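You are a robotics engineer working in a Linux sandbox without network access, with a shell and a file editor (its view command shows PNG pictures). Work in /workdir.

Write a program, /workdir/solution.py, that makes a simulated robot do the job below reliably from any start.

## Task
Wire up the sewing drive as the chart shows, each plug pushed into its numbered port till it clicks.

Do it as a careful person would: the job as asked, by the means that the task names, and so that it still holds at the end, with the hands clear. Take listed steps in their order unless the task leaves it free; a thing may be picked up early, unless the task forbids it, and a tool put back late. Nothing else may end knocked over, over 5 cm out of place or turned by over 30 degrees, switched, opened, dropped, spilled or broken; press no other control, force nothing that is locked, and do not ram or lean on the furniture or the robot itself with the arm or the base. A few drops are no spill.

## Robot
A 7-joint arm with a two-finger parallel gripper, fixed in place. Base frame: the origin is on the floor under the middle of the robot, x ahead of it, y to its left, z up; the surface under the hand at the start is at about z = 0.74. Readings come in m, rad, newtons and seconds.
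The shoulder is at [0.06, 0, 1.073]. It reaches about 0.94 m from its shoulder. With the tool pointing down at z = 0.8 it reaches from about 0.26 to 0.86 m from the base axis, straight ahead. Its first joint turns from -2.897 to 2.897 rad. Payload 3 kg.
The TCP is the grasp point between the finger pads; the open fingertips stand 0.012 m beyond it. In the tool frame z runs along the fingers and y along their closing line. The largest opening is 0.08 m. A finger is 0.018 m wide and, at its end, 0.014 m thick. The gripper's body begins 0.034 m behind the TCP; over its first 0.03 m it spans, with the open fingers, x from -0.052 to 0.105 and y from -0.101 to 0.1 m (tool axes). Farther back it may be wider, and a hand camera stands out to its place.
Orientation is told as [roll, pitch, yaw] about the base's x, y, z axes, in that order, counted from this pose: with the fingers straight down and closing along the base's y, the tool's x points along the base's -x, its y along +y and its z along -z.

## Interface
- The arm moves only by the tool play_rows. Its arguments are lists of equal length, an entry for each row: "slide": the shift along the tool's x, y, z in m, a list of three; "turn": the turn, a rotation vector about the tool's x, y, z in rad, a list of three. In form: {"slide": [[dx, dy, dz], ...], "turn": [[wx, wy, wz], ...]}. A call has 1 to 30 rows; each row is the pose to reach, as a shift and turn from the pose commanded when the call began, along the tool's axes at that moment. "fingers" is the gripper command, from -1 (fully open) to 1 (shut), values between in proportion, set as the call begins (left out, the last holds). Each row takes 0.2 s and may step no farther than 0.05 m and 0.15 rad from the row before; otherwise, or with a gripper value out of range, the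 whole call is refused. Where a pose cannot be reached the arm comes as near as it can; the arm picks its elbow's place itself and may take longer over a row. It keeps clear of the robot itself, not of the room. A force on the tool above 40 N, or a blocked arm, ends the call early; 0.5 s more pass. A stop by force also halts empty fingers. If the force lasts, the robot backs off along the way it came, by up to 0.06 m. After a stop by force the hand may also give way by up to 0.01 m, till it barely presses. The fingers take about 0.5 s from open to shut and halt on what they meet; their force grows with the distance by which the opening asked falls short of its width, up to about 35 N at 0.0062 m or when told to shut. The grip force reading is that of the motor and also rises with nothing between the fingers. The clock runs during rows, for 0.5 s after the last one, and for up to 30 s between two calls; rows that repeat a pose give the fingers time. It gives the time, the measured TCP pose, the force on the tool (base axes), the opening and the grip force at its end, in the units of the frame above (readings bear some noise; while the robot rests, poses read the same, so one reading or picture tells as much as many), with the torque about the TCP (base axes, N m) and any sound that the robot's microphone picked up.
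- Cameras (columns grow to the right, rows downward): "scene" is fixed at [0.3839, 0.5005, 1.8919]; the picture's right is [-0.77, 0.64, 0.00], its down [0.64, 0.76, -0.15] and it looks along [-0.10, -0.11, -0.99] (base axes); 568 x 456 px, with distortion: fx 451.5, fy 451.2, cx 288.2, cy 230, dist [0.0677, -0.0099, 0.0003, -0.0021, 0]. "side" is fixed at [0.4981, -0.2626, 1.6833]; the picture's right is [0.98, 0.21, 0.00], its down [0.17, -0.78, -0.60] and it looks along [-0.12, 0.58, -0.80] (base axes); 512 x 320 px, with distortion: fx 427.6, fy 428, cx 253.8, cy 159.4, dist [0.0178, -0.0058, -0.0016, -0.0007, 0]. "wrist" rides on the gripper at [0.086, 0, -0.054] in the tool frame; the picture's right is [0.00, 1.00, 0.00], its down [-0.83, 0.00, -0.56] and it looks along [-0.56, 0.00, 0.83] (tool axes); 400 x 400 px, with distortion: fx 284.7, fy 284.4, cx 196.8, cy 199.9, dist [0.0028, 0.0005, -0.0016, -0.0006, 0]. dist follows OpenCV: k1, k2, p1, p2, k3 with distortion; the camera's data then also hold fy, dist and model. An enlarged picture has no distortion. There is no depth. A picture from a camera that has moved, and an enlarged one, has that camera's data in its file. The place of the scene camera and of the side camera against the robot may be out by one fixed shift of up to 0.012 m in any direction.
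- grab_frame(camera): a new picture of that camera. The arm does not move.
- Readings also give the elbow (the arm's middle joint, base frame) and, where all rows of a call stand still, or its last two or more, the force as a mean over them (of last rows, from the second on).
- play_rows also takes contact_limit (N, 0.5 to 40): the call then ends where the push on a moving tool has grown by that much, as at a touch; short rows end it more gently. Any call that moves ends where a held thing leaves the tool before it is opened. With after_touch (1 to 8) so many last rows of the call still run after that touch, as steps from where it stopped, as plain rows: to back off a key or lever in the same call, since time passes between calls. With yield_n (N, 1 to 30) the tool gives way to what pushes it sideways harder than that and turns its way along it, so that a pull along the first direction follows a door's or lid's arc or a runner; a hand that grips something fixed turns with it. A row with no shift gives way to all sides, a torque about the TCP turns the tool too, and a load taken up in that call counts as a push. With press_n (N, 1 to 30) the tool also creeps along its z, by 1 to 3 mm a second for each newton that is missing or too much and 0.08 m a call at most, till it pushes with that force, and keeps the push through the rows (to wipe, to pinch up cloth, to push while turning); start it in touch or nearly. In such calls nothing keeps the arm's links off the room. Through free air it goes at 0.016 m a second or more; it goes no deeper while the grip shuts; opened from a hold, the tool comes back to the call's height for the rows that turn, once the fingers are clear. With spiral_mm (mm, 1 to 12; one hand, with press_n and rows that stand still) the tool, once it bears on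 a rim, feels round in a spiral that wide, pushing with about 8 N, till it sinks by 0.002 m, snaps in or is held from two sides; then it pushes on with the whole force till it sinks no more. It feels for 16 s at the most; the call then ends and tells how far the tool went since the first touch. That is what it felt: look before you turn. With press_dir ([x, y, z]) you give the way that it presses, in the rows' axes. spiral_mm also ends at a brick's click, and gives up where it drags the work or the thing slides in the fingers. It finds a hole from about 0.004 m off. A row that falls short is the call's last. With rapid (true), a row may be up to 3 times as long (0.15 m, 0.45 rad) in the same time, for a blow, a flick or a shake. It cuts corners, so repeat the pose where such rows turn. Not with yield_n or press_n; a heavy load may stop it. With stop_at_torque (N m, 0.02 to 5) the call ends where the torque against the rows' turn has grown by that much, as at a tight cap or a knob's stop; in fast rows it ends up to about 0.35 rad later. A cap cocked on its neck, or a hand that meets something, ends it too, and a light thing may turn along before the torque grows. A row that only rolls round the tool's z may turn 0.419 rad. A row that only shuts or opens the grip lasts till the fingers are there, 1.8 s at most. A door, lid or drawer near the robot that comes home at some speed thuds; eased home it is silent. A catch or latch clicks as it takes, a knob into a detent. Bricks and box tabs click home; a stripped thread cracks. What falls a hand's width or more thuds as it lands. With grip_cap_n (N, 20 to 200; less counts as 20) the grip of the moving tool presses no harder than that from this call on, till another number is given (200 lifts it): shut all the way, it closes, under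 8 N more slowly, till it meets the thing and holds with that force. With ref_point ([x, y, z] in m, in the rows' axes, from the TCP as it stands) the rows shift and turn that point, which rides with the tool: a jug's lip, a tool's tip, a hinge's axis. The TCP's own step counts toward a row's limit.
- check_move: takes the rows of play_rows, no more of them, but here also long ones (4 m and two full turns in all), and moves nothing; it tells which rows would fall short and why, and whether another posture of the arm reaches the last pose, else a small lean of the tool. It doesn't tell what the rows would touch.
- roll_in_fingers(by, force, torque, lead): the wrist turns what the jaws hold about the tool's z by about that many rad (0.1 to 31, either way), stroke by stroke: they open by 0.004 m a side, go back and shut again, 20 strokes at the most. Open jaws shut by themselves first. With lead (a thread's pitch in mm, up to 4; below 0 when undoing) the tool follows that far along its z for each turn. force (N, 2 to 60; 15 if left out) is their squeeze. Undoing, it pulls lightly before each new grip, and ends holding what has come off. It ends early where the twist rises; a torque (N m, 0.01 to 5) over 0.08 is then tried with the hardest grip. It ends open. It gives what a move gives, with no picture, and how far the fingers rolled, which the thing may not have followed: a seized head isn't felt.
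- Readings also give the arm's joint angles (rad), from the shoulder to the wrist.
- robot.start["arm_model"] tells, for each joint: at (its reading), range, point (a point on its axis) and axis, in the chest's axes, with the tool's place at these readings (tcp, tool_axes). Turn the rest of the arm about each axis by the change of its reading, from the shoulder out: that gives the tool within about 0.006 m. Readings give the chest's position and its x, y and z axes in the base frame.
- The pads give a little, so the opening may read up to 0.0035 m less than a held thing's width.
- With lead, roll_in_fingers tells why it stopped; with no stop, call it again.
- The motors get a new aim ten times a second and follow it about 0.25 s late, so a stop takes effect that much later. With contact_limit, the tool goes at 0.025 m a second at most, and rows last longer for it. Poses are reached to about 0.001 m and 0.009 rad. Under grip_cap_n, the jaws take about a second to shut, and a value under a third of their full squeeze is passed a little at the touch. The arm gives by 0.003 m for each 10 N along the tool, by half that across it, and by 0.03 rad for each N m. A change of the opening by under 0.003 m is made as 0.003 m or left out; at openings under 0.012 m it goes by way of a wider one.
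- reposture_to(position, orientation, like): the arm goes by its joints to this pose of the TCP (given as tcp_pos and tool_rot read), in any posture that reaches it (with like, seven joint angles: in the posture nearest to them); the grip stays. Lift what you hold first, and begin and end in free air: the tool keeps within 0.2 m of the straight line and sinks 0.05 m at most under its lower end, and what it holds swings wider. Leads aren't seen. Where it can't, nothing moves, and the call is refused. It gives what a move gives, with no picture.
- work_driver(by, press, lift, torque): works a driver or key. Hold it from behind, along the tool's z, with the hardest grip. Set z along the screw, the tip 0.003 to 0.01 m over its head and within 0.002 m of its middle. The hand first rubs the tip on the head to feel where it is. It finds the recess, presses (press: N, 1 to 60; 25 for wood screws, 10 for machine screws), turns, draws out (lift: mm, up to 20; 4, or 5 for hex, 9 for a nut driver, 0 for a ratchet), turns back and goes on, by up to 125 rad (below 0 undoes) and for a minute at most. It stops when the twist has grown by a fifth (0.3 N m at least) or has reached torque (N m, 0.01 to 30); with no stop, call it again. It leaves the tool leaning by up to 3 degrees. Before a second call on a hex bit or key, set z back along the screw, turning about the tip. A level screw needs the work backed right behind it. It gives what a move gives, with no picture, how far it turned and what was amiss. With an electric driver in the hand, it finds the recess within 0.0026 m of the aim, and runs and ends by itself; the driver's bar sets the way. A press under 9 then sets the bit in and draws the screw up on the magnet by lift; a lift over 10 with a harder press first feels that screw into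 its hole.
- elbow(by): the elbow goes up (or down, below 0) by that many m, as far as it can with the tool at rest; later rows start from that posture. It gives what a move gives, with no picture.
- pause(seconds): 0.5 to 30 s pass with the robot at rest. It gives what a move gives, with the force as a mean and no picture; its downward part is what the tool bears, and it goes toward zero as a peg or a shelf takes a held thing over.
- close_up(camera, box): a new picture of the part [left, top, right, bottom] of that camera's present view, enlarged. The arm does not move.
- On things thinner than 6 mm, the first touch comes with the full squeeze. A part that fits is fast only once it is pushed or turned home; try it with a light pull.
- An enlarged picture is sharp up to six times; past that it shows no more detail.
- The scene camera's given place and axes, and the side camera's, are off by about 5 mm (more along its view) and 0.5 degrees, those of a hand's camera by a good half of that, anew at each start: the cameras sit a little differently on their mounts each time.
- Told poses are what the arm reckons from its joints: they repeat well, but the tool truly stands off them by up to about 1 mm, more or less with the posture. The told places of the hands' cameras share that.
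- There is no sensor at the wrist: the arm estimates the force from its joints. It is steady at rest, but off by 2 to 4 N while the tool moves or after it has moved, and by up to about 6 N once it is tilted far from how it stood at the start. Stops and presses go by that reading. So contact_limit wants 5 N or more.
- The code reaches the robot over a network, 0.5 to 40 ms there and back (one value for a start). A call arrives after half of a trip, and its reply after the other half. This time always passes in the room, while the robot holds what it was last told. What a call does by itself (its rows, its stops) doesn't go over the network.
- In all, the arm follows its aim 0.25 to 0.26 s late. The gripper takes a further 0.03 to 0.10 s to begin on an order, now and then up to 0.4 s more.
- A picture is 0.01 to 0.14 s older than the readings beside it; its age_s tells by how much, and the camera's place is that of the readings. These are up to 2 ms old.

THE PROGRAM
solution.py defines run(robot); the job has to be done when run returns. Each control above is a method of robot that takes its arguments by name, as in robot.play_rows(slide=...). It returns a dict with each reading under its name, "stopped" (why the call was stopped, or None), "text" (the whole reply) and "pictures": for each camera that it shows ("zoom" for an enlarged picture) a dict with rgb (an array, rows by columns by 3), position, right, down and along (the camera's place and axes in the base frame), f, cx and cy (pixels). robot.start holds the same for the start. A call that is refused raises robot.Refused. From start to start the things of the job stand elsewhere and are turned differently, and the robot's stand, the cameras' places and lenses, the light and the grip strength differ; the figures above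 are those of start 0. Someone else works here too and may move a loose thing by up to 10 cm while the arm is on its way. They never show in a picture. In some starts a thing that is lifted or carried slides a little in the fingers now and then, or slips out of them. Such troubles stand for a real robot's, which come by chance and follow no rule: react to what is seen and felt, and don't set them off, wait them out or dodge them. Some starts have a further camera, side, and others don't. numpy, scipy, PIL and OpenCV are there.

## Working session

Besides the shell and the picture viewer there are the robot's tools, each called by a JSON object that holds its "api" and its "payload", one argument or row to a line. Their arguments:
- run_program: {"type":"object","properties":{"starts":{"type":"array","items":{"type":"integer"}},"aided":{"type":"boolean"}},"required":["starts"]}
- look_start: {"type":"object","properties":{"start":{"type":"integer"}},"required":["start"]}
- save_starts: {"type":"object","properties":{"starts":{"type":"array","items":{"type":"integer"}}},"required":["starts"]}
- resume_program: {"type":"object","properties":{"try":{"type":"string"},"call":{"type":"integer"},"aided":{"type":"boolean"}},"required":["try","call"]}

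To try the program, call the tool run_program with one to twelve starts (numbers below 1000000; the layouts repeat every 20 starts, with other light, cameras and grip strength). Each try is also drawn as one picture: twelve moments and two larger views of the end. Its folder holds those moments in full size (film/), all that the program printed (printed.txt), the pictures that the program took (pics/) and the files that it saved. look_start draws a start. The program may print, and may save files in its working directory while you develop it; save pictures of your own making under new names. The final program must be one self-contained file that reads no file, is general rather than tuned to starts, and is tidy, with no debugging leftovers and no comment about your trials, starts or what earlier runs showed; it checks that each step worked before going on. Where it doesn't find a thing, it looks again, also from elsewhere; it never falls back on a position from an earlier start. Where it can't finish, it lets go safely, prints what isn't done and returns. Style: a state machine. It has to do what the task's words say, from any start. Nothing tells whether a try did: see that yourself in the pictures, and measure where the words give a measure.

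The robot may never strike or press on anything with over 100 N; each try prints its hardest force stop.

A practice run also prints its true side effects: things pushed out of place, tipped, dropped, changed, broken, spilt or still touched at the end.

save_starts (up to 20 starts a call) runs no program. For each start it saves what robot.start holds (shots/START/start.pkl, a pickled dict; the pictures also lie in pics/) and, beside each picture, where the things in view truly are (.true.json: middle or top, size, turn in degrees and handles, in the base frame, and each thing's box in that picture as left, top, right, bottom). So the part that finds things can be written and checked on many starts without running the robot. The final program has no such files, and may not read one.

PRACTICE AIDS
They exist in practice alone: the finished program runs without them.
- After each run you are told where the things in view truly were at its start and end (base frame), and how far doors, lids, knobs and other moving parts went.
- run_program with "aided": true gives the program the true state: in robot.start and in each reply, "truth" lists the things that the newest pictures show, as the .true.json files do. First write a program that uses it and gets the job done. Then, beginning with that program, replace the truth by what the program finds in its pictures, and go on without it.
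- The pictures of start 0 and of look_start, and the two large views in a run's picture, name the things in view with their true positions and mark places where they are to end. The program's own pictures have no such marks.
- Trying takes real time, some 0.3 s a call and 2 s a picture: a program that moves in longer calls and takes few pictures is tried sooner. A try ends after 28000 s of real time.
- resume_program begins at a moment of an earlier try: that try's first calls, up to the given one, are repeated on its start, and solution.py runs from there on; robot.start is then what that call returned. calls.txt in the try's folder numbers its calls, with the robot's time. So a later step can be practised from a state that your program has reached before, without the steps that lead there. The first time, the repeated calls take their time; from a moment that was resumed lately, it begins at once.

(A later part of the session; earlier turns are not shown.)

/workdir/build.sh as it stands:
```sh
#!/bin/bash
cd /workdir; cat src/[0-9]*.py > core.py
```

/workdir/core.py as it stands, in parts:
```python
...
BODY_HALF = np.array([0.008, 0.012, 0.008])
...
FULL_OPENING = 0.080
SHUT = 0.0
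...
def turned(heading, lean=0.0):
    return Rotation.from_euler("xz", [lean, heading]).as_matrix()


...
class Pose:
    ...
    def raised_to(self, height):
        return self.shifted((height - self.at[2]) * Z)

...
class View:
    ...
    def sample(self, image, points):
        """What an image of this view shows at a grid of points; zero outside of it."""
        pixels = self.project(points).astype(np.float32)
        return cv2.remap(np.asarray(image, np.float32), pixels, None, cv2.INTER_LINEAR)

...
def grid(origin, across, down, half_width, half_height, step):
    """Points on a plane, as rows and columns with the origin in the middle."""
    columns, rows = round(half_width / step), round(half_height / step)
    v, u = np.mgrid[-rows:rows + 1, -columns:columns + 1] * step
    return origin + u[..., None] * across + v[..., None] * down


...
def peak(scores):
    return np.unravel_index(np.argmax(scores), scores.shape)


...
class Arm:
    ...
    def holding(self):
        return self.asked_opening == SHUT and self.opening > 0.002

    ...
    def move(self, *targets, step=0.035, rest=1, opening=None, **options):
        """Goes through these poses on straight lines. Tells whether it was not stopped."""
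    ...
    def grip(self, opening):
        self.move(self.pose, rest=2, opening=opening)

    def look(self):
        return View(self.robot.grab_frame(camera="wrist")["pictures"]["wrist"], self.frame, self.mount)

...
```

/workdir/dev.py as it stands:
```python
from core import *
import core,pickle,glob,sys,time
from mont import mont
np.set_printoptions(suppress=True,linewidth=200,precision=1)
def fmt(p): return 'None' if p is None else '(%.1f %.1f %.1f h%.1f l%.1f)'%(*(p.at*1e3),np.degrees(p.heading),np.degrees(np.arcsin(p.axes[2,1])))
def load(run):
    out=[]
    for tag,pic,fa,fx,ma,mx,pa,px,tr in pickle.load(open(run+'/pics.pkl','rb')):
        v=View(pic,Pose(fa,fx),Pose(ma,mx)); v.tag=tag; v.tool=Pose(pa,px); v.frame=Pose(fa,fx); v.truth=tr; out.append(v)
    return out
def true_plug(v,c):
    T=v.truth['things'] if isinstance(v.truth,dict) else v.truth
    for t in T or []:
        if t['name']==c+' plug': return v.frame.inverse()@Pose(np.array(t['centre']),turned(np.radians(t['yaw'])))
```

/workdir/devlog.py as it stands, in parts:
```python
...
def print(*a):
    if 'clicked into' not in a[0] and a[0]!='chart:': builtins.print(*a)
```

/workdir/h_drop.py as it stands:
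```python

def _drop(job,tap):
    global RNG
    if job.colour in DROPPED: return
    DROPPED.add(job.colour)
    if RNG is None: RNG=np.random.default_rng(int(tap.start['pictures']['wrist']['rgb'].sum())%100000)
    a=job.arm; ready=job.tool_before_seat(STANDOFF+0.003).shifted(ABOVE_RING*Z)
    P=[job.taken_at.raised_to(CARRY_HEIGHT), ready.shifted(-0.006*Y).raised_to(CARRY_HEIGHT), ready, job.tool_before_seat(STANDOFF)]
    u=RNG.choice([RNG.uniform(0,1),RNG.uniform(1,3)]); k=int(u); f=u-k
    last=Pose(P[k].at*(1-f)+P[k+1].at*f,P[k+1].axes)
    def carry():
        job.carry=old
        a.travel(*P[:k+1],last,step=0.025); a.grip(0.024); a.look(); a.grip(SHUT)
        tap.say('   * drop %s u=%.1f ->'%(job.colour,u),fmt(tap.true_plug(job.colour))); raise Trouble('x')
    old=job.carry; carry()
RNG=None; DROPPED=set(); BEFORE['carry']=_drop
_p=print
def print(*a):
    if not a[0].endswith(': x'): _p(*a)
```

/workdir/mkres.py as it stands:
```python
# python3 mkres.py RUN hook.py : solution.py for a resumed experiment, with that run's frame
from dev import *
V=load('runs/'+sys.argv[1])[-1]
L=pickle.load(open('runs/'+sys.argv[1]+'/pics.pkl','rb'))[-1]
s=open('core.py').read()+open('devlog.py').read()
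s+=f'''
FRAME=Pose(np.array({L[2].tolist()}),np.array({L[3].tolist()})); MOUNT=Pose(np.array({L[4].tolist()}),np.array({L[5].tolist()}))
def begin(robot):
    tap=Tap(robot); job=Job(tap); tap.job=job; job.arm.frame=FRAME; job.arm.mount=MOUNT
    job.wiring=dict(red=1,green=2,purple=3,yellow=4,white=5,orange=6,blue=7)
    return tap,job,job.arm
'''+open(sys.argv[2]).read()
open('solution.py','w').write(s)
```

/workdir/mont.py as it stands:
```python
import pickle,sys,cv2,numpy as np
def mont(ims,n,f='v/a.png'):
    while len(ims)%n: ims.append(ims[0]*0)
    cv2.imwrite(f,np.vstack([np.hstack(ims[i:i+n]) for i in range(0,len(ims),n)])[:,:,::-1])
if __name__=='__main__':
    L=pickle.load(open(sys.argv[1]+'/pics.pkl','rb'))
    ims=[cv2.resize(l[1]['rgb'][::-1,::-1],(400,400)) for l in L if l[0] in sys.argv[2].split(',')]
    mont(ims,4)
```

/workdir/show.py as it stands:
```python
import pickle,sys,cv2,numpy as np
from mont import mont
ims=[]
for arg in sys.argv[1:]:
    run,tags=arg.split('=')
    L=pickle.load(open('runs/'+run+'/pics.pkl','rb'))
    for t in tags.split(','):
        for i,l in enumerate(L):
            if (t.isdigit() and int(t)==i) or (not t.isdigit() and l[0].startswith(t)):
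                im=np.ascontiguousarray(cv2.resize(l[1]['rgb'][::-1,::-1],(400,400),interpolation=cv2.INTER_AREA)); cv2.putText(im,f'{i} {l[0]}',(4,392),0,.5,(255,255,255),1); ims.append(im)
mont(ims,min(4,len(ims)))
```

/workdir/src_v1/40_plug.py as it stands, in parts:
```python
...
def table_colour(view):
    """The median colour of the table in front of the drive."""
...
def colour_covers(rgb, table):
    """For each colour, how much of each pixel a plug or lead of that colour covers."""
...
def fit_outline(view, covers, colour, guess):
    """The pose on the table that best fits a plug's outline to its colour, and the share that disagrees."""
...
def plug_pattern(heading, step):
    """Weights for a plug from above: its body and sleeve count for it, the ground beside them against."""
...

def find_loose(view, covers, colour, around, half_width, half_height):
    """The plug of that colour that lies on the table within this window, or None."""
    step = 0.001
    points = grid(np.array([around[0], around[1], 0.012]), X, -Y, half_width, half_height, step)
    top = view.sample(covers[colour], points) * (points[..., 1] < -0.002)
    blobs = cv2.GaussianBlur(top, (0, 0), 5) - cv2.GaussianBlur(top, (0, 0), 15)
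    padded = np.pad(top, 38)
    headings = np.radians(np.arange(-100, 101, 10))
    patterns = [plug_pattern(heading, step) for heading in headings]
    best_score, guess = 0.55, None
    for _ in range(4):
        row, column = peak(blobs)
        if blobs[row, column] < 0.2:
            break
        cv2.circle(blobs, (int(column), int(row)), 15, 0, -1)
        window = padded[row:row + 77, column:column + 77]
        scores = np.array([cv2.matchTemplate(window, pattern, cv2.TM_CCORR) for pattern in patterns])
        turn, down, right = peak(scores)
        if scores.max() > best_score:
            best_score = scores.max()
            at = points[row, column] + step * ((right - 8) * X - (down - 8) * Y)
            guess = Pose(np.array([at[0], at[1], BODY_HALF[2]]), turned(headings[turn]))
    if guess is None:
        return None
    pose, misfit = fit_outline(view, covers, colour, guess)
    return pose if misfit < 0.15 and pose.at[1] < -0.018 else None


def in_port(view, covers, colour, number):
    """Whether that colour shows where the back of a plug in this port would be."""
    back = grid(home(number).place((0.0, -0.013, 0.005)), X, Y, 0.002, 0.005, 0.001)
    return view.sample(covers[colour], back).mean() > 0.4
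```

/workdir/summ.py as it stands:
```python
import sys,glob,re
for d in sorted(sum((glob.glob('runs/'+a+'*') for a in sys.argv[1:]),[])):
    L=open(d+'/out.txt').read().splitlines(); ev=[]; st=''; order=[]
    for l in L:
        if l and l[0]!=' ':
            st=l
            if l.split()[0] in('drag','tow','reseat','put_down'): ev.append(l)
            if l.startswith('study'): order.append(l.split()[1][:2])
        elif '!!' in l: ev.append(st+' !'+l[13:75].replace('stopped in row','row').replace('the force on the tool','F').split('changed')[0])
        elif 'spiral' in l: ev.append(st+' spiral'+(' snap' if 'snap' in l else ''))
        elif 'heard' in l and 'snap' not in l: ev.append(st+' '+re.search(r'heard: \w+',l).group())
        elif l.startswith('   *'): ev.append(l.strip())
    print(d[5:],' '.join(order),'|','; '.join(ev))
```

```bash
cd /workdir && python3 summ.py 017; grep -A14 -m2 '^tow' runs/017*/out.txt | cut -c1-140
```

```text
017_start2 gr gr pu pu pu ye re re re wh ye ye wh wh or or bl bl | * drop green u=0.4 -> (-75.7 -60.3 7.9 h2.8); * drop purple u=2.3 -> (-45.9 -32.1 7.9 h21.8); tow purple; * drop yellow u=1.1 -> (4.2 -38.6 9.9 h-17.2); * drop red u=1.0 -> (-133.0 -49.5 7.9 h38.8); tow red; * drop white u=2.9 -> (41.1 -23.1 7.9 h-7.2); tow yellow; tow white; carry orange heard: thud; * drop orange u=0.3 -> (98.3 -43.8 7.9 h1.8); insert orange spiral snap; * drop blue u=0.1 -> (171.0 -88.5 7.9 h-5.2)
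tow purple
   #67 t94 [-44.6 -39.3 159.6] F [0.3 0.3 0.7] w79.9  fingers
   #68 pic 17 true (-45.9 -32.1 7.9 h21.8)
   #69 t97 [-29.6 -70.9  65.7] F [ 0.6 -0.1 -0.9] w0.0  fingers
   #70 t99 [-29.4 -70.1  32.1] F [ 0.7 -0.1  1.2] w0.0  contact_limit
   #71 t100 [-29.4 -70.1  32.1] F [ 0.2 -0.6  1.5] w16.0  fingers
   #72 t101 [-28.3 -70.8  32.2] F [-1.1  0.2  0.2] w16.0 
   #73 t102 [-29.2 -70.3  32.3] F [-0.9  1.5 -0.1] w16.0 
   #74 t105 [-28.7 -70.4  12.4] F [1.6 0.3 2.7] w16.0 12: the force on the tool changed by as much as was ask contact_limit
   #75 t106 [-28.7 -70.4  12.4] F [1.6 1.  1.9] w2.4  fingers
   #76 t108 [  -9.1 -100.3   15.7] F [-0.5  0.4 -1. ] w2.4  contact_limit
let_go purple
   #77 t109 [  -9.1 -100.3   14.6] F [ 0.   0.3 -0.6] w2.4 
   #78 t110 [  -9.1 -100.3   14.6] F [ 0.1  0.2 -0.5] w8.8  fingers
   #79 t112 [  -9.3 -100.   115.1] F [ 0.6  0.5 -0.7] w8.8 
--
tow red
   #138 t190 [-132.   -56.7  159.8] F [-0.6  1.1 -0.5] w79.9  fingers
   #139 pic 30 true (-133.0 -49.5 7.9 h38.8)
   #140 t193 [-106.5  -82.1   65.1] F [ 0.6 -0.8  0.8] w0.0  fingers
   #141 t195 [-107.2  -82.    32.3] F [-0.1 -0.8 -0.3] w0.0  contact_limit
   #142 t196 [-107.2  -82.    32.3] F [-0.1 -0.8 -0.3] w16.0  fingers
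   #143 t197 [-107.2  -82.    32.3] F [-0.1 -0.8 -0.3] w16.0 
   #144 t198 [-106.2  -82.2   32.7] F [-0.1  0.  -0.9] w16.0 
   #145 t201 [-106.3  -81.7   12.4] F [ 0.8 -1.6  2.9] w16.0 12: the force on the tool changed by as much as was ask contact_limit
   #146 t202 [-106.3  -81.7   12.4] F [ 0.6 -0.8  1.3] w2.4  fingers
   #147 t205 [-106.4 -118.2   15.7] F [0.5 1.6 0.5] w2.4  contact_limit
let_go red
   #148 t206 [-106.4 -118.    15.6] F [0.4 1.6 0.5] w2.4 
   #149 t207 [-106.  -117.6   15.5] F [0.6 1.4 1. ] w8.8  fingers
   #150 t209 [-106.6 -117.7  115.2] F [-1.3  0.9  0.5] w8.8 
```

```bash
cd /workdir && sed -i 's/self.opening > 0.002/self.opening > 0.001/' src/70_arm.py && ./build.sh; cat core.py devlog.py h_drop.py > solution.py
```

```text
(no output)
```

{"api": "run_program", "payload": {
  "starts": [21,23,26,28,30,35],
  "aided": true
}}

```text
start 21: the program ran to its end; ended at 459 s after 333 calls; force stops 0; side effects: none; picture: runs/018_start21/film.png
truly, at the start (base frame, m): red lead middle [0.313, 0.557, 0.744]; red plug middle [0.366, 0.539, 0.748], turned -50.0 degrees; yellow lead middle [0.305, 0.543, 0.744]; yellow plug middle [0.431, 0.536, 0.748], turned -48.0 degrees; green lead middle [0.267, 0.519, 0.743]; green plug middle [0.446, 0.449, 0.748], turned -50.0 degrees; white lead middle [0.242, 0.512, 0.743]; white plug middle [0.483, 0.405, 0.748], turned -38.0 degrees; blue lead middle [0.605, 0.266, 0.744]; blue plug middle [0.577, 0.331, 0.748], turned -45.0 degrees; orange lead middle [0.605, 0.21, 0.743]; orange plug middle [0.539, 0.357, 0.748], turned -41.0 degrees; purple lead middle [0.605, 0.173, 0.743]; purple plug middle [0.513, 0.386, 0.748], turned -44.0 degrees
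truly, at the end (base frame, m): red lead middle [0.377, 0.538, 0.756]; red plug middle [0.47, 0.548, 0.78], turned -45.0 degrees; yellow lead middle [0.385, 0.508, 0.754]; yellow plug middle [0.544, 0.474, 0.781], turned -45.0 degrees; green lead middle [0.294, 0.544, 0.748]; green plug middle [0.494, 0.523, 0.78], turned -45.0 degrees; white lead middle [0.282, 0.532, 0.747]; white plug middle [0.569, 0.449, 0.78], turned -45.0 degrees; blue lead middle [0.61, 0.306, 0.757]; blue plug middle [0.618, 0.399, 0.78], turned -45.0 degrees; orange lead middle [0.616, 0.253, 0.751]; orange plug middle [0.593, 0.424, 0.78], turned -45.0 degrees; purple lead middle [0.592, 0.256, 0.747]; purple plug middle [0.519, 0.498, 0.78], turned -45.0 degrees; wiring chart middle [0.724, 0.62, 0.873], turned -45.0 degrees
grasp purple: a finger came down on something
done: all plugs are home in their ports

start 23: the program ran to its end; ended at 532 s after 377 calls; force stops 1, the hardest at 49 N; side effects: none; picture: runs/018_start23/film.png
truly, at the start (base frame, m): red lead middle [0.313, 0.543, 0.744]; red plug middle [0.361, 0.503, 0.748], turned -53.0 degrees; yellow lead middle [0.311, 0.524, 0.744]; yellow plug middle [0.436, 0.488, 0.748], turned -39.0 degrees; green lead middle [0.282, 0.528, 0.743]; green plug middle [0.486, 0.464, 0.748], turned -48.0 degrees; white lead middle [0.238, 0.509, 0.743]; white plug middle [0.474, 0.387, 0.748], turned -47.0 degrees; blue lead middle [0.608, 0.257, 0.744]; blue plug middle [0.581, 0.314, 0.748], turned -47.0 degrees; orange lead middle [0.604, 0.201, 0.743]; orange plug middle [0.546, 0.332, 0.748], turned -46.0 degrees; purple lead middle [0.611, 0.177, 0.743]; purple plug middle [0.548, 0.411,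 0.748], turned -40.0 degrees
truly, at the end (base frame, m): red lead middle [0.378, 0.538, 0.769]; red plug middle [0.47, 0.548, 0.78], turned -45.0 degrees; yellow lead middle [0.39, 0.504, 0.752]; yellow plug middle [0.543, 0.473, 0.779], turned -45.0 degrees; green lead middle [0.291, 0.545, 0.748]; green plug middle [0.494, 0.523, 0.78], turned -45.0 degrees; white lead middle [0.285, 0.53, 0.747]; white plug middle [0.569, 0.449, 0.78], turned -45.0 degrees; blue lead middle [0.61, 0.306, 0.756]; blue plug middle [0.618, 0.399, 0.78], turned -45.0 degrees; orange lead middle [0.612, 0.257, 0.751]; orange plug middle [0.593, 0.424, 0.78], turned -45.0 degrees; purple lead middle [0.591, 0.243, 0.748]; purple plug middle [0.519, 0.498, 0.78], turned -45.0 degrees; wiring chart middle [0.7, 0.63, 0.873], turned -45.0 degrees
survey purple: stopped in row 3: the force on the tool passed its limit at 49 N (the readings are from after the stop)
done: all plugs are home in their ports

start 26: the program ran to its end; ended at 497 s after 352 calls; force stops 0; side effects: none; picture: runs/018_start26/film.png
truly, at the start (base frame, m): red lead middle [0.365, 0.427, 0.744]; red plug middle [0.425, 0.391, 0.748], turned -48.0 degrees; yellow lead middle [0.357, 0.418, 0.744]; yellow plug middle [0.488, 0.393, 0.748], turned -40.0 degrees; green lead middle [0.323, 0.423, 0.743]; green plug middle [0.526, 0.365, 0.748], turned -40.0 degrees; white lead middle [0.272, 0.403, 0.743]; white plug middle [0.498, 0.296, 0.748], turned -42.0 degrees; blue lead middle [0.639, 0.151, 0.744]; blue plug middle [0.598, 0.209, 0.748], turned -40.0 degrees; orange lead middle [0.644, 0.122, 0.743]; orange plug middle [0.605, 0.285, 0.748], turned -43.0 degrees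; purple lead middle [0.645, 0.094, 0.743]; purple plug middle [0.557, 0.338, 0.748], turned -46.0 degrees
truly, at the end (base frame, m): red lead middle [0.412, 0.433, 0.757]; red plug middle [0.505, 0.442, 0.78], turned -45.0 degrees; yellow lead middle [0.419, 0.404, 0.754]; yellow plug middle [0.579, 0.368, 0.78], turned -45.0 degrees; green lead middle [0.325, 0.437, 0.748]; green plug middle [0.53, 0.417, 0.78], turned -45.0 degrees; white lead middle [0.32, 0.423, 0.747]; white plug middle [0.604, 0.343, 0.78], turned -45.0 degrees; blue lead middle [0.645, 0.2, 0.756]; blue plug middle [0.654, 0.293, 0.78], turned -45.0 degrees; orange lead middle [0.646, 0.147, 0.751]; orange plug middle [0.629, 0.318, 0.78], turned -45.0 degrees; purple lead middle [0.635, 0.133, 0.748]; purple plug middle [0.555, 0.392, 0.78], turned -45.0 degrees; wiring chart middle [0.749, 0.506, 0.873], turned -45.0 degrees
grasp green: a finger came down on something
done: all plugs are home in their ports

start 28: the program ran to its end; ended at 454 s after 321 calls; force stops 0; side effects: none; picture: runs/018_start28/film.png
truly, at the start (base frame, m): red lead middle [0.339, 0.473, 0.744]; red plug middle [0.414, 0.46, 0.748], turned -51.0 degrees; yellow lead middle [0.313, 0.459, 0.744]; yellow plug middle [0.441, 0.433, 0.748], turned -46.0 degrees; green lead middle [0.261, 0.444, 0.743]; green plug middle [0.425, 0.368, 0.748], turned -52.0 degrees; white lead middle [0.241, 0.447, 0.743]; white plug middle [0.487, 0.365, 0.748], turned -52.0 degrees; blue lead middle [0.625, 0.174, 0.744]; blue plug middle [0.61, 0.226, 0.748], turned -45.0 degrees; orange lead middle [0.614, 0.125, 0.743]; orange plug middle [0.568, 0.261, 0.748], turned -42.0 degrees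; purple lead middle [0.6, 0.099, 0.743]; purple plug middle [0.489, 0.313, 0.748], turned -44.0 degrees
truly, at the end (base frame, m): red lead middle [0.378, 0.467, 0.757]; red plug middle [0.47, 0.477, 0.78], turned -44.0 degrees; yellow lead middle [0.382, 0.439, 0.753]; yellow plug middle [0.543, 0.403, 0.779], turned -46.0 degrees; green lead middle [0.298, 0.474, 0.748]; green plug middle [0.495, 0.452, 0.78], turned -44.0 degrees; white lead middle [0.287, 0.454, 0.747]; white plug middle [0.569, 0.378, 0.78], turned -46.0 degrees; blue lead middle [0.609, 0.236, 0.756]; blue plug middle [0.618, 0.328, 0.78], turned -45.0 degrees; orange lead middle [0.611, 0.185, 0.751]; orange plug middle [0.593, 0.353, 0.78], turned -45.0 degrees; purple lead middle [0.597, 0.175, 0.748]; purple plug middle [0.519, 0.427, 0.78], turned -45.0 degrees; wiring chart middle [0.683, 0.584, 0.873], turned -46.0 degrees
done: all plugs are home in their ports

start 30: the program ran to its end; ended at 532 s after 374 calls; force stops 0; side effects: none; picture: runs/018_start30/film.png
truly, at the start (base frame, m): red lead middle [0.58, 0.245, 0.744]; red plug middle [0.635, 0.201, 0.748], turned -83.0 degrees; yellow lead middle [0.554, 0.243, 0.744]; yellow plug middle [0.633, 0.128, 0.748], turned -88.0 degrees; green lead middle [0.499, 0.28, 0.743]; green plug middle [0.559, 0.109, 0.748], turned -96.0 degrees; white lead middle [0.49, 0.294, 0.743]; white plug middle [0.623, 0.077, 0.748], turned -92.0 degrees; blue lead middle [0.554, -0.16, 0.744]; blue plug middle [0.559, -0.111, 0.748], turned -97.0 degrees; orange lead middle [0.519, -0.185, 0.743]; orange plug middle [0.571, -0.057, 0.748], turned -96.0 degrees; purple lead middle [0.506, -0.209, 0.743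]; purple plug middle [0.616, -0.018, 0.748], turned -91.0 degrees
truly, at the end (base frame, m): red lead middle [0.597, 0.214, 0.756]; red plug middle [0.669, 0.155, 0.78], turned -90.0 degrees; yellow lead middle [0.582, 0.19, 0.754]; yellow plug middle [0.669, 0.05, 0.78], turned -90.0 degrees; green lead middle [0.545, 0.279, 0.749]; green plug middle [0.669, 0.12, 0.78], turned -90.0 degrees; white lead middle [0.525, 0.26, 0.748]; white plug middle [0.669, 0.015, 0.78], turned -90.0 degrees; blue lead middle [0.597, -0.116, 0.757]; blue plug middle [0.669, -0.055, 0.78], turned -90.0 degrees; orange lead middle [0.568, -0.143, 0.748]; orange plug middle [0.669, -0.02, 0.78], turned -91.0 degrees; purple lead middle [0.548, -0.134, 0.749]; purple plug middle [0.669, 0.085, 0.78], turned -90.0 degrees; wiring chart middle [0.889, 0.046, 0.873], turned -90.0 degrees
aim blue: the plug has slid in the fingers
aim blue: the plug has slid in the fingers
done: all plugs are home in their ports

start 35: the program ran to its end; ended at 505 s after 374 calls; force stops 0; side effects: none; picture: runs/018_start35/film.png
truly, at the start (base frame, m): red lead middle [0.218, 0.524, 0.744]; red plug middle [0.285, 0.518, 0.748], turned -52.0 degrees; yellow lead middle [0.204, 0.496, 0.744]; yellow plug middle [0.325, 0.478, 0.748], turned -42.0 degrees; green lead middle [0.171, 0.492, 0.743]; green plug middle [0.362, 0.444, 0.748], turned -49.0 degrees; white lead middle [0.136, 0.478, 0.743]; white plug middle [0.372, 0.378, 0.748], turned -38.0 degrees; blue lead middle [0.523, 0.228, 0.744]; blue plug middle [0.531, 0.299, 0.748], turned -44.0 degrees; orange lead middle [0.506, 0.158, 0.743]; orange plug middle [0.456, 0.294, 0.748], turned -41.0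 degrees; purple lead middle [0.496, 0.135, 0.743]; purple plug middle [0.394, 0.346, 0.748], turned -47.0 degrees
truly, at the end (base frame, m): red lead middle [0.271, 0.503, 0.756]; red plug middle [0.364, 0.512, 0.78], turned -45.0 degrees; yellow lead middle [0.274, 0.477, 0.751]; yellow plug middle [0.438, 0.438, 0.78], turned -46.0 degrees; green lead middle [0.187, 0.507, 0.747]; green plug middle [0.388, 0.487, 0.779], turned -45.0 degrees; white lead middle [0.177, 0.495, 0.747]; white plug middle [0.462, 0.413, 0.781], turned -45.0 degrees; blue lead middle [0.504, 0.271, 0.754]; blue plug middle [0.512, 0.364, 0.779], turned -45.0 degrees; orange lead middle [0.507, 0.22, 0.751]; orange plug middle [0.487, 0.389, 0.78], turned -45.0 degrees; purple lead middle [0.496, 0.207, 0.749]; purple plug middle [0.413, 0.463, 0.78], turned -45.0 degrees; wiring chart middle [0.585, 0.612, 0.873], turned -44.0 degrees
study purple: the plug is no longer there
done: all plugs are home in their ports
```

```bash
cd /workdir && python3 summ.py 018
```

```text
018_start21 gr gr pu pu wh pu pu wh wh ye re re ye ye or or bl bl | * drop green u=0.0 -> (-62.1 -84.4 9.3 h0.9); carry purple heard: thud; * drop purple u=0.2 -> (27.7 -72.5 9.3 h5.9); tow purple; * drop white u=0.9 -> (20.7 -32.9 9.3 h2.9); grasp purple !'a finger came down on something'); tow white; * drop yellow u=1.2 -> (-0.5 -34.3 10.3 h-22.1); * drop red u=0.9 -> (-132.1 -63.7 9.3 h8.9); tow yellow; * drop orange u=0.4 -> (80.0 -79.7 9.3 h-2.1); * drop blue u=0.8 -> (107.6 -60.7 10.3 h-8.1)
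018_start23 ye ye re re ye gr gr gr pu pu pu ye wh wh wh or or or bl bl | * drop yellow u=0.5 -> (-78.4 -42.1 8.4 h17.2); tow yellow; * drop red u=0.8 -> (-115.1 -66.3 8.4 h19.2); * drop green u=0.9 -> (-67.1 -35.0 8.4 h14.2); tow green; * drop purple u=2.7 -> (-40.3 -30.7 10.4 h13.2); tow purple; survey purple heard: pop; survey purple !'row 3: F passed its limit at 4; * drop white u=1.0 -> (29.7 -35.4 8.4 h-2.8); tow white; * drop orange u=2.4 -> (98.3 -37.3 8.4 h-20.8); tow orange; carry blue heard: thud; * drop blue u=0.2 -> (132.5 -107.9 8.4 h2.2)
018_start26 gr wh pu pu ye ye ye re re re gr gr wh or or or bl bl bl | * drop green u=0.2 -> (-56.1 -41.2 8.9 h14.9); * drop white u=0.3 -> (7.5 -88.0 15.9 h-3.1); * drop purple u=0.1 -> (-3.7 -41.3 8.9 h-4.1); tow yellow; carry yellow heard: thud; * drop yellow u=0.1 -> (-90.1 -76.5 8.9 h15.9); * drop red u=1.2 -> (-139.5 -48.1 8.9 h39.9); tow red; grasp green !'a finger came down on something'); * drop orange u=0.6 -> (100.3 -26.7 8.9 h-12.1); tow orange; * drop blue u=1.1 -> (132.7 -40.9 8.9 h-41.1); tow blue; reseat purple; insert purple spiral
018_start28 gr pu wh pu pu ye ye gr gr re re re wh wh or or bl bl | * drop green u=0.9 -> (-95.7 -22.5 12.0 h13.9); * drop purple u=2.1 -> (-32.1 -33.9 9.0 h2.9); * drop white u=1.0 -> (42.9 -22.7 9.0 h-22.1); tow purple; * drop yellow u=0.1 -> (-100.0 -63.5 9.0 h11.9); tow green; * drop red u=2.7 -> (-111.3 -33.8 9.0 h3.9); tow red; tow white; * drop orange u=0.2 -> (115.7 -71.6 9.0 h-0.1); carry blue heard: thud; * drop blue u=0.9 -> (138.3 -60.3 9.0 h-15.1)
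018_start30 wh pu pu wh wh ye re re re gr gr ye or or or bl bl bl bl bl | * drop white u=1.6 -> (24.5 -23.9 9.2 h-12.3); * drop purple u=0.8 -> (-16.6 -45.7 9.2 h10.7); tow white; * drop yellow u=0.9 -> (3.4 -45.8 11.2 h-15.3); * drop red u=2.0 -> (-130.5 -35.2 9.2 h7.7); tow red; * drop green u=0.6 -> (-67.7 -66.5 9.2 h-1.3); * drop orange u=1.8 -> (85.5 -26.2 9.2 h-12.3); tow orange; * drop blue u=2.6 -> (108.4 -38.3 9.2 h-33.3); tow blue; aim blue !'the plug has slid in the fingers'); put_down blue; aim blue !'the plug has slid in the fingers'); put_down blue
018_start35 gr gr gr wh ye re re ye or or or bl bl bl pu pu pu wh | * drop green u=1.1 -> (-73.9 -37.4 9.3 h4.2); tow green; * drop white u=1.5 -> (37.1 -32.0 10.3 h-5.8); * drop yellow u=0.4 -> (-40.6 -57.8 9.3 h-17.8); * drop red u=0.1 -> (-189.1 -52.6 9.3 h17.2); * drop orange u=2.5 -> (77.4 -28.3 9.3 h-3.8); tow orange; * drop blue u=0.8 -> (132.6 -42.3 9.3 h5.2); tow blue; study purple !'the plug is no longer there'); * drop purple u=0.5 -> (9.0 -80.2 9.3 h-1.8)
```

```bash
cd /workdir && grep -A22 -m1 '^tow purple' runs/018_start23/out.txt | cut -c1-140; grep -A5 '^aim blue' runs/018_start30/out.txt | cut -c1-140 | head -30; grep -B4 -A8 -m1 '^study purple' runs/018_start35/out.txt | cut -c1-120
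```

```text
tow purple
   #166 t235 [-40.9 -37.2 160.7] F [-0.   3.  -0.6] w79.9  fingers
   #167 pic 37 true (-40.3 -30.7 10.4 h13.2)
   #168 t237 [-28.6 -70.1  64.3] F [-0.4 -0.   0. ] w0.0  fingers
   #169 t239 [-29.3 -69.6  33.3] F [-0.1  0.1  0.3] w0.0  contact_limit
   #170 t241 [-29.3 -69.6  33.3] F [-0.3 -0.   0.2] w15.9  fingers
   #171 t242 [-28.8 -70.4  32.3] F [-0.2 -0.2 -0.1] w15.9 
   #172 t244 [-29.4 -69.7  13.5] F [-0.7 -1.   1.9] w15.9 12: the force on the tool changed by as much as was ask contact_limit
   #173 t246 [-29.4 -69.7  13.4] F [-0.4 -0.9  1.2] w3.0  fingers
   #174 t248 [ -27.8 -105.4   16.7] F [-0.   2.7 -0.8] w3.0  contact_limit
let_go purple
   #175 t249 [ -27.7 -105.    15.6] F [-0.   2.1 -0.2] w3.0 
   #176 t250 [ -28.  -104.3   15.8] F [ 0.5  0.8 -0.9] w9.6  fingers
   #177 t252 [ -28.  -104.4  114.2] F [-0.5  2.9 -4.3] w9.6 
survey purple
   #178 t254 [-31.  -88.7 158. ] F [0.7 0.3 1.2] w45.5 heard: pop 3: the force on the tool passed its limit at 49 N (the  fingers
  !! Trouble('stopped in row 3: the force on the tool passed its limit at 49 N (the readings ar
recover purple
let_go purple
   #179 t254 [-32.3 -88.9 155.8] F [0.9 0.6 0.9] w45.5 
survey purple
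   #180 t256 [-2.000e-01 -5.840e+01  2.799e+02] F [-0.3  0.8  0.4] w79.5  fingers
   #181 pic 38 true (-105.8 -102.3 9.4 h42.2)
aim blue
   #320 pic 64 true (104.5 -32.3 42.2 h-0.3)
   #321 pic 65 true (104.5 -32.3 42.2 h-0.3)
  !! Trouble('the plug has slid in the fingers')
recover blue
put_down blue
--
aim blue
   #341 pic 68 true (105.5 -31.3 49.2 h0.7)
   #342 pic 69 true (105.5 -31.3 49.2 h0.7)
  !! Trouble('the plug has slid in the fingers')
recover blue
put_down blue
--
aim blue
   #360 pic 72 true (104.5 -33.3 52.2 h0.7)
   #361 pic 73 true (104.5 -33.3 52.2 h0.7)
   #362 t515 [105.3 -33.7  50.8] F [-1.4 -1.1  0.9] w15.4 
   #363 t515 [105.6 -33.8  49.8] F [-1.9 -2.  -0.1] w15.4 
   plug (105.3 -30.2 39.9 h0.0) tool lean 12.9
   #291 t399 [-130.9  -27.3  178.8] F [-0.3 -0.6  0.5] w79.8  fingers
   #292 pic 73 true (104.9 -12.0 40.3 h0.2)
   #293 t401 [131.2 -26.3 180.2] F [ 0.6 -0.1  0.8] w79.8  fingers
   #294 pic 74 true (104.9 -12.0 40.3 h0.2)
study purple
   #295 t403 [ 33.3 -46.7 140.1] F [ 1.5 -0.2  0.1] w79.8  fingers
   #296 pic 75 true (34.6 -108.4 9.3 h-1.8)
   #297 t404 [ 84.3 -47.2 139.2] F [-0.4 -0.   0.8] w79.8  fingers
   #298 pic 76 true (34.6 -108.4 9.3 h-1.8)
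   #299 t405 [-17.1 -46.2 139.7] F [ 0.1 -0.4  0.2] w79.8  fingers
   #300 pic 77 true (34.6 -108.4 9.3 h-1.8)
  !! Trouble('the plug is no longer there')
recover purple
```

```bash
cd /workdir && python3 - <<'E'
import pickle,os
def idx(run,tag): return [i for i,l in enumerate(pickle.load(open('runs/'+run+'/pics.pkl','rb'))) if l[0].startswith(tag)]
a=idx('018_start23','tow:purple')[0]; b=idx('018_start30','aim:blue'); c=idx('018_start35','study:purple')[0]
os.system(f'python3 show.py 018_start23={a},{a+1} 018_start30={b[1]},{b[3]},{b[5]} 018_start35={c-1},{c},{c+2}')
E
```

```text
(no output)
```

View /workdir/v/a.png

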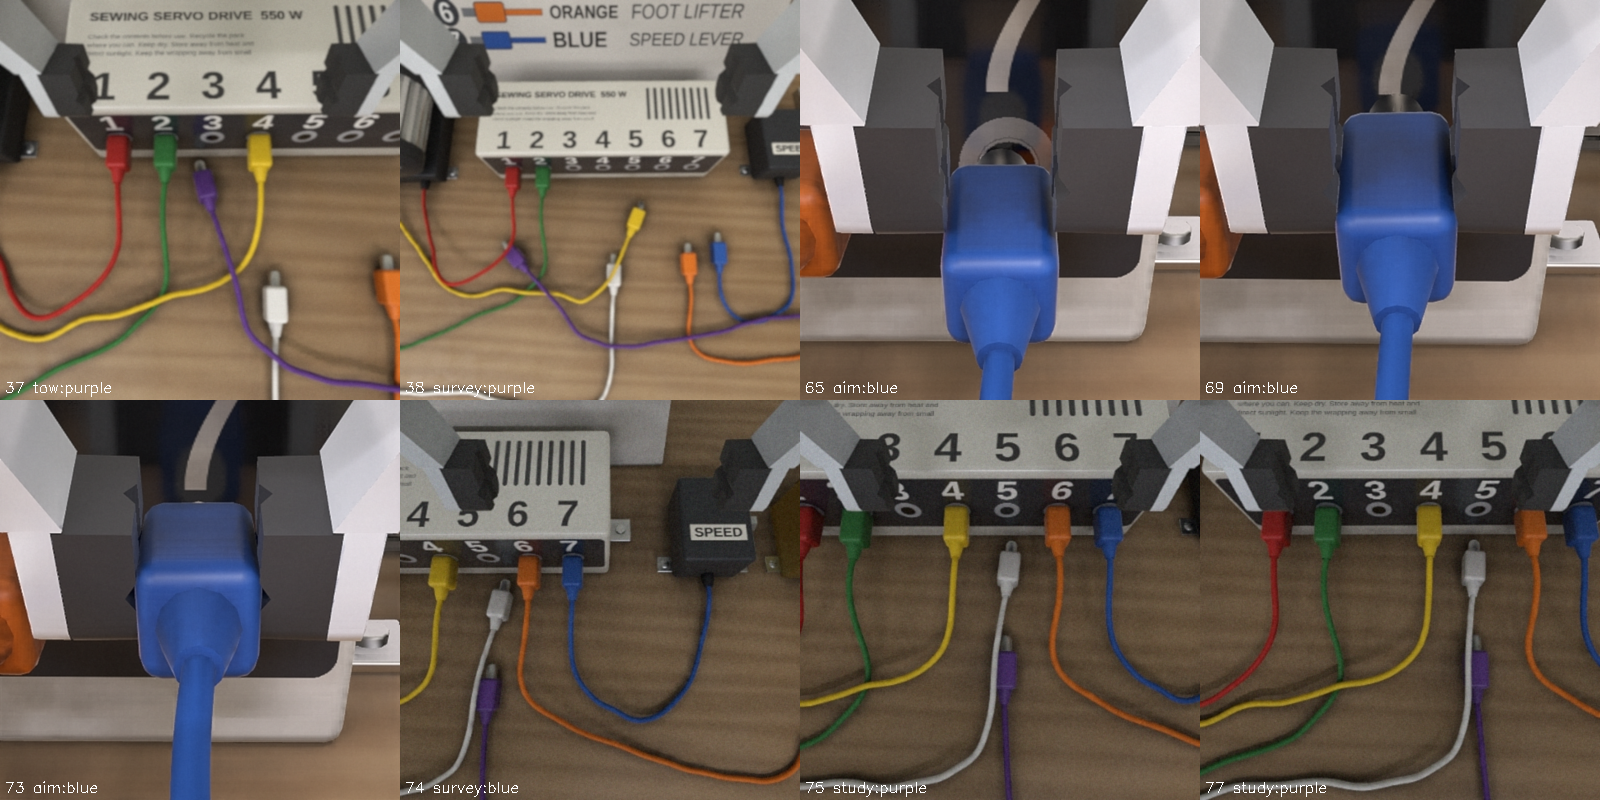

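```bash
cd /workdir && python3 - <<'E'
p='src/40_plug.py'; s=open(p).read()
a=s.index('def find_loose'); b=s.index('def in_port')
s=s[:a]+'''def spot_loose(view, covers, colour, around, half_width, half_height):
    """What is most like a plug of that colour on the table within this window: how much so, and its rough pose."""
    step = 0.001
    points = grid(np.array([around[0], around[1], 0.012]), X, -Y, half_width, half_height, step)
    top = view.sample(covers[colour], points) * (points[..., 1] < -0.002)
    blobs = cv2.GaussianBlur(top, (0, 0), 5) - cv2.GaussianBlur(top, (0, 0), 15)
    padded = np.pad(top, 38)
    headings = np.radians(np.arange(-100, 101, 10))
    patterns = [plug_pattern(heading, step) for heading in headings]
    found = []
    for _ in range(4):
        row, column = peak(blobs)
        cv2.circle(blobs, (int(column), int(row)), 15, -1, -1)
        window = padded[row:row + 77, column:column + 77]
        scores = np.array([cv2.matchTemplate(window, pattern, cv2.TM_CCORR) for pattern in patterns])
        turn, down, right = peak(scores)
        at = points[row, column] + step * ((right - 8) * X - (down - 8) * Y)
        found.append((scores.max(), Pose(at, turned(headings[turn])).raised_to(BODY_HALF[2])))
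    return max(found, key=lambda spot: spot[0])


def find_loose(view, covers, colour, *window):
    """The pose of the plug of that colour if it lies plainly within this window, else None."""
    score, guess = spot_loose(view, covers, colour, *window)
    if score < 0.55:
        return None
    pose, misfit = fit_outline(view, covers, colour, guess)
    return pose if misfit < 0.15 and pose.at[1] < -0.018 else None


'''+s[b:]
open(p,'w').write(s)
E
./build.sh; cat > t_spot.py <<'E'
from dev import *
W=dict(red=1,green=2,purple=3,yellow=4,white=5,orange=6,blue=7)
tot=0; seated_scores=[]
for run in sorted(sum((glob.glob('runs/'+a+'*') for a in sys.argv[1:]),[])):
    V=load(run); tab=table_colour(next(v for v in V if v.tag.startswith('survey')))
    for i,v in enumerate(V):
        if not v.tag.startswith(('survey','study')): continue
        cov=colour_covers(v.rgb,tab); sv=v.tag.startswith('survey')
        if sv and v.camera.at[2]<0.3: continue
        for c in (W if sv else [v.tag.split(':')[1]]):
            t=true_plug(v,c)
            if t is None or (t.at[2]>0.036 and t.at[1]>-0.02): continue
            win=(v.camera.at,0.25,0.14) if sv else (t.at,.045,.045)
            sc,g=spot_loose(v,cov,c,*win); p,m=fit_outline(v,cov,c,g); tot+=1
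            e=np.linalg.norm((p.at-t.at)[:2])*1e3
            if sc<0.55 or m>0.15 or e>5: print(run[5:],i,v.tag[:5],c,'score %.2f misfit %.2f'%(sc,m),'guess',fmt(g),'err %.1f'%e,'true',fmt(t))
print(tot)
E
python3 t_spot.py 018 014_start6 014_start16 | cut -c1-170 | awk '{k=$1 $3 $4; if(n[k]++<3) print}'
```

```text
014_start16 20 study yellow score 0.53 misfit 0.01 guess (-100.4 -46.7 8.0 h-10.0 l0.0) err 1.3 true (-99.4 -45.7 8.5 h-6.8 l0.0)
014_start16 22 study yellow score 0.54 misfit 0.01 guess (-100.4 -46.7 8.0 h-10.0 l0.0) err 1.6 true (-99.4 -45.7 8.5 h-6.8 l0.0)
014_start16 24 study yellow score 0.53 misfit 0.00 guess (-100.4 -46.7 8.0 h-10.0 l0.0) err 1.3 true (-99.4 -45.7 8.5 h-6.8 l0.0)
018_start23 42 surve white score 0.50 misfit 0.11 guess (12.0 -124.0 8.0 h-0.0 l0.0) err 0.3 true (12.4 -123.8 8.4 h-1.8 l0.0)
018_start35 18 surve purple score 0.85 misfit 0.17 guess (36.4 -108.7 8.0 h-10.0 l0.0) err 2.1 true (34.6 -108.4 9.3 h-1.8 l0.0)
018_start35 23 surve purple score 0.84 misfit 0.17 guess (36.6 -109.0 8.0 h-10.0 l0.0) err 2.0 true (34.6 -108.4 9.3 h-1.8 l0.0)
018_start35 28 surve purple score 0.84 misfit 0.19 guess (36.3 -109.3 8.0 h-10.0 l0.0) err 2.1 true (34.6 -108.4 9.3 h-1.8 l0.0)
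018_start35 75 study purple score 0.89 misfit 0.19 guess (34.6 -108.4 8.0 h-0.0 l0.0) err 0.4 true (34.6 -108.4 9.3 h-1.8 l0.0)
018_start35 76 study purple score 0.98 misfit 0.21 guess (34.6 -108.4 8.0 h-0.0 l0.0) err 0.1 true (34.6 -108.4 9.3 h-1.8 l0.0)
018_start35 77 study purple score 0.80 misfit 0.15 guess (36.6 -109.4 8.0 h-10.0 l0.0) err 0.7 true (34.6 -108.4 9.3 h-1.8 l0.0)
724
```

```bash
cd /workdir && cat > t_false.py <<'E'
from dev import *
W=dict(red=1,green=2,purple=3,yellow=4,white=5,orange=6,blue=7)
R=[]
for run in sorted(sum((glob.glob('runs/'+a+'*') for a in sys.argv[1:]),[])):
    V=load(run); tab=table_colour(next(v for v in V if v.tag.startswith('survey')))
    for i,v in enumerate(V):
        if not v.tag.startswith('survey') or (v.camera.at[2]>0.3 and i%3): continue
        cov=colour_covers(v.rgb,tab)
        for c in W:
            t=true_plug(v,c)
            if t is None or not(t.at[2]>0.036 and t.at[1]>-0.02): continue
            sc,g=spot_loose(v,cov,c,v.camera.at,0.25,0.14); p,m=fit_outline(v,cov,c,g) if sc>0.3 else (g,1)
            R.append((sc,m,run[5:],i,c,fmt(p),p.at[1]))
R.sort(reverse=True); print(len(R))
F=[r for r in R if r[-1]<-0.018]
for r in F[:14]: print('%.2f %.2f'%r[:2],*r[2:-1])
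print(np.percentile([r[0] for r in F],[50,75,90,99]).round(2)*100, 'near-face:',len(R)-len(F), ['%.2f/%.2f/%.0f'%(r[0],r[1],r[-1]*1e3) for r in R if r[-1]>=-0.018][:8])
E
python3 t_false.py 018 014_start6 015
```

```text
363
0.37 0.39 018_start23 45 red (-118.9 -27.8 8.0 h14.5 l0.0)
0.34 0.03 014_start6 43 white (42.5 -130.5 8.0 h-31.8 l0.0)
0.33 0.10 014_start6 49 white (44.6 -137.2 8.0 h-80.5 l0.0)
0.07 1.00 018_start35 79 blue (39.0 -28.2 8.0 h-10.0 l0.0)
0.07 1.00 018_start35 73 blue (38.6 -26.8 8.0 h-10.0 l0.0)
0.06 1.00 018_start35 57 orange (-274.3 -29.0 8.0 h20.0 l0.0)
0.06 1.00 014_start6 49 orange (-245.6 -83.7 8.0 h40.0 l0.0)
0.06 1.00 014_start6 43 orange (-275.7 -26.9 8.0 h20.0 l0.0)
0.06 1.00 018_start35 73 orange (-274.4 -28.8 8.0 h20.0 l0.0)
0.06 1.00 018_start35 62 orange (-274.1 -29.9 8.0 h20.0 l0.0)
0.06 1.00 018_start35 67 orange (-270.9 -41.6 8.0 h30.0 l0.0)
0.05 1.00 018_start35 79 orange (-262.0 -54.2 8.0 h30.0 l0.0)
0.05 1.00 014_start6 50 red (178.6 -168.7 8.0 h70.0 l0.0)
0.03 1.00 014_start6 44 red (199.3 -170.7 8.0 h70.0 l0.0)
[ 5.  6. 28. 36.] near-face: 340 ['0.94/0.10/-4', '0.94/0.10/-4', '0.93/0.05/-4', '0.93/0.09/-4', '0.93/0.17/-3', '0.93/0.05/-4', '0.93/0.17/-2', '0.93/0.14/-2']
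```

```bash
cd /workdir && cat > h_x.py <<'E'
def run(robot):
    tap,job,a=begin(robot); job.colour='purple'; a.asked_opening=SHUT
    a.look(); a.grip(0.0096)
    for z in (0.04,0.075,0.115):
        a.move(a.pose.raised_to(z),step=0.015); a.look()
    a.grip(0.022); a.look(); a.grip(FULL_OPENING); a.look()
    pickle.dump(tap.pics,open('pics.pkl','wb'))
E
python3 mkres.py 018_start23 h_x.py
```

```text
(no output)
```

{"api": "resume_program", "payload": {
  "try": "018_start23",
  "call": 175,
  "aided": true
}}

```text
start 23: the program ran to its end; ended at 258 s after 12 calls; force stops 0; side effects: sd yellow lead is still touched; sd purple lead is still touched; picture: runs/019_start23/film.png
truly, at the start (base frame, m): red lead middle [0.313, 0.543, 0.744]; red plug middle [0.361, 0.503, 0.748], turned -53.0 degrees; yellow lead middle [0.311, 0.524, 0.744]; yellow plug middle [0.436, 0.488, 0.748], turned -39.0 degrees; green lead middle [0.282, 0.528, 0.743]; green plug middle [0.486, 0.464, 0.748], turned -48.0 degrees; white lead middle [0.238, 0.509, 0.743]; white plug middle [0.474, 0.387, 0.748], turned -47.0 degrees; blue lead middle [0.608, 0.257, 0.744]; blue plug middle [0.581, 0.314, 0.748], turned -47.0 degrees; orange lead middle [0.604, 0.201, 0.743]; orange plug middle [0.546, 0.332, 0.748], turned -46.0 degrees; purple lead middle [0.611, 0.177, 0.743]; purple plug middle [0.548, 0.411, 0.748], turned -40.0 degrees
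truly, at the end (base frame, m): red lead middle [0.405, 0.548, 0.797]; red plug middle [0.47, 0.548, 0.78], turned -45.0 degrees; yellow lead middle [0.434, 0.504, 0.8]; yellow plug middle [0.543, 0.473, 0.782], turned -45.0 degrees; green lead middle [0.288, 0.546, 0.749]; green plug middle [0.494, 0.523, 0.78], turned -45.0 degrees; white lead middle [0.238, 0.509, 0.743]; white plug middle [0.474, 0.387, 0.748], turned -47.0 degrees; blue lead middle [0.608, 0.257, 0.744]; blue plug middle [0.581, 0.314, 0.748], turned -47.0 degrees; orange lead middle [0.604, 0.201, 0.743]; orange plug middle [0.546, 0.332, 0.748], turned -46.0 degrees; purple lead middle [0.6, 0.228, 0.778]; purple plug middle [0.48, 0.445, 0.771], turned -55.0 degrees; wiring chart middle [0.7, 0.63, 0.873], turned -45.0 degrees
```

```bash
cd /workdir && d=$(ls -d runs/019*); cat $d/out.txt; python3 show.py ${d#runs/}=0,1,2,3,4,5
```

```text
   #1 pic 0 true (-26.0 -64.5 10.4 h-2.8)
   #2 t250 [ -28.2 -104.3   15.8] F [ 0.5  0.8 -1.1] w9.6  fingers
   #3 t251 [ -28.3 -104.7   40. ] F [-0.1 -0.8 -1.2] w9.6 
   #4 pic 1 true (-37.3 -64.6 15.4 h6.2)
   #5 t253 [ -28.2 -104.6   74.6] F [ 0.2  0.5 -1.8] w9.6 
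   #6 pic 2 true (-47.1 -92.9 22.4 h4.2)
   #7 t254 [ -28.  -104.   115.1] F [ 0.5  3.7 -4.1] w9.6 
   #8 pic 3 true (-48.5 -101.4 50.4 h13.2)
   #9 t256 [ -28.1 -103.1  114.2] F [-0.2  1.9 -1.2] w21.5  fingers
   #10 pic 4 true (-40.8 -96.4 48.4 h6.2)
   #11 t258 [ -37.1 -101.8  113. ] F [-16.7   7.3  -5.5] w77.0  fingers
   #12 pic 5 true (-24.6 -80.1 32.4 h-9.8)
```

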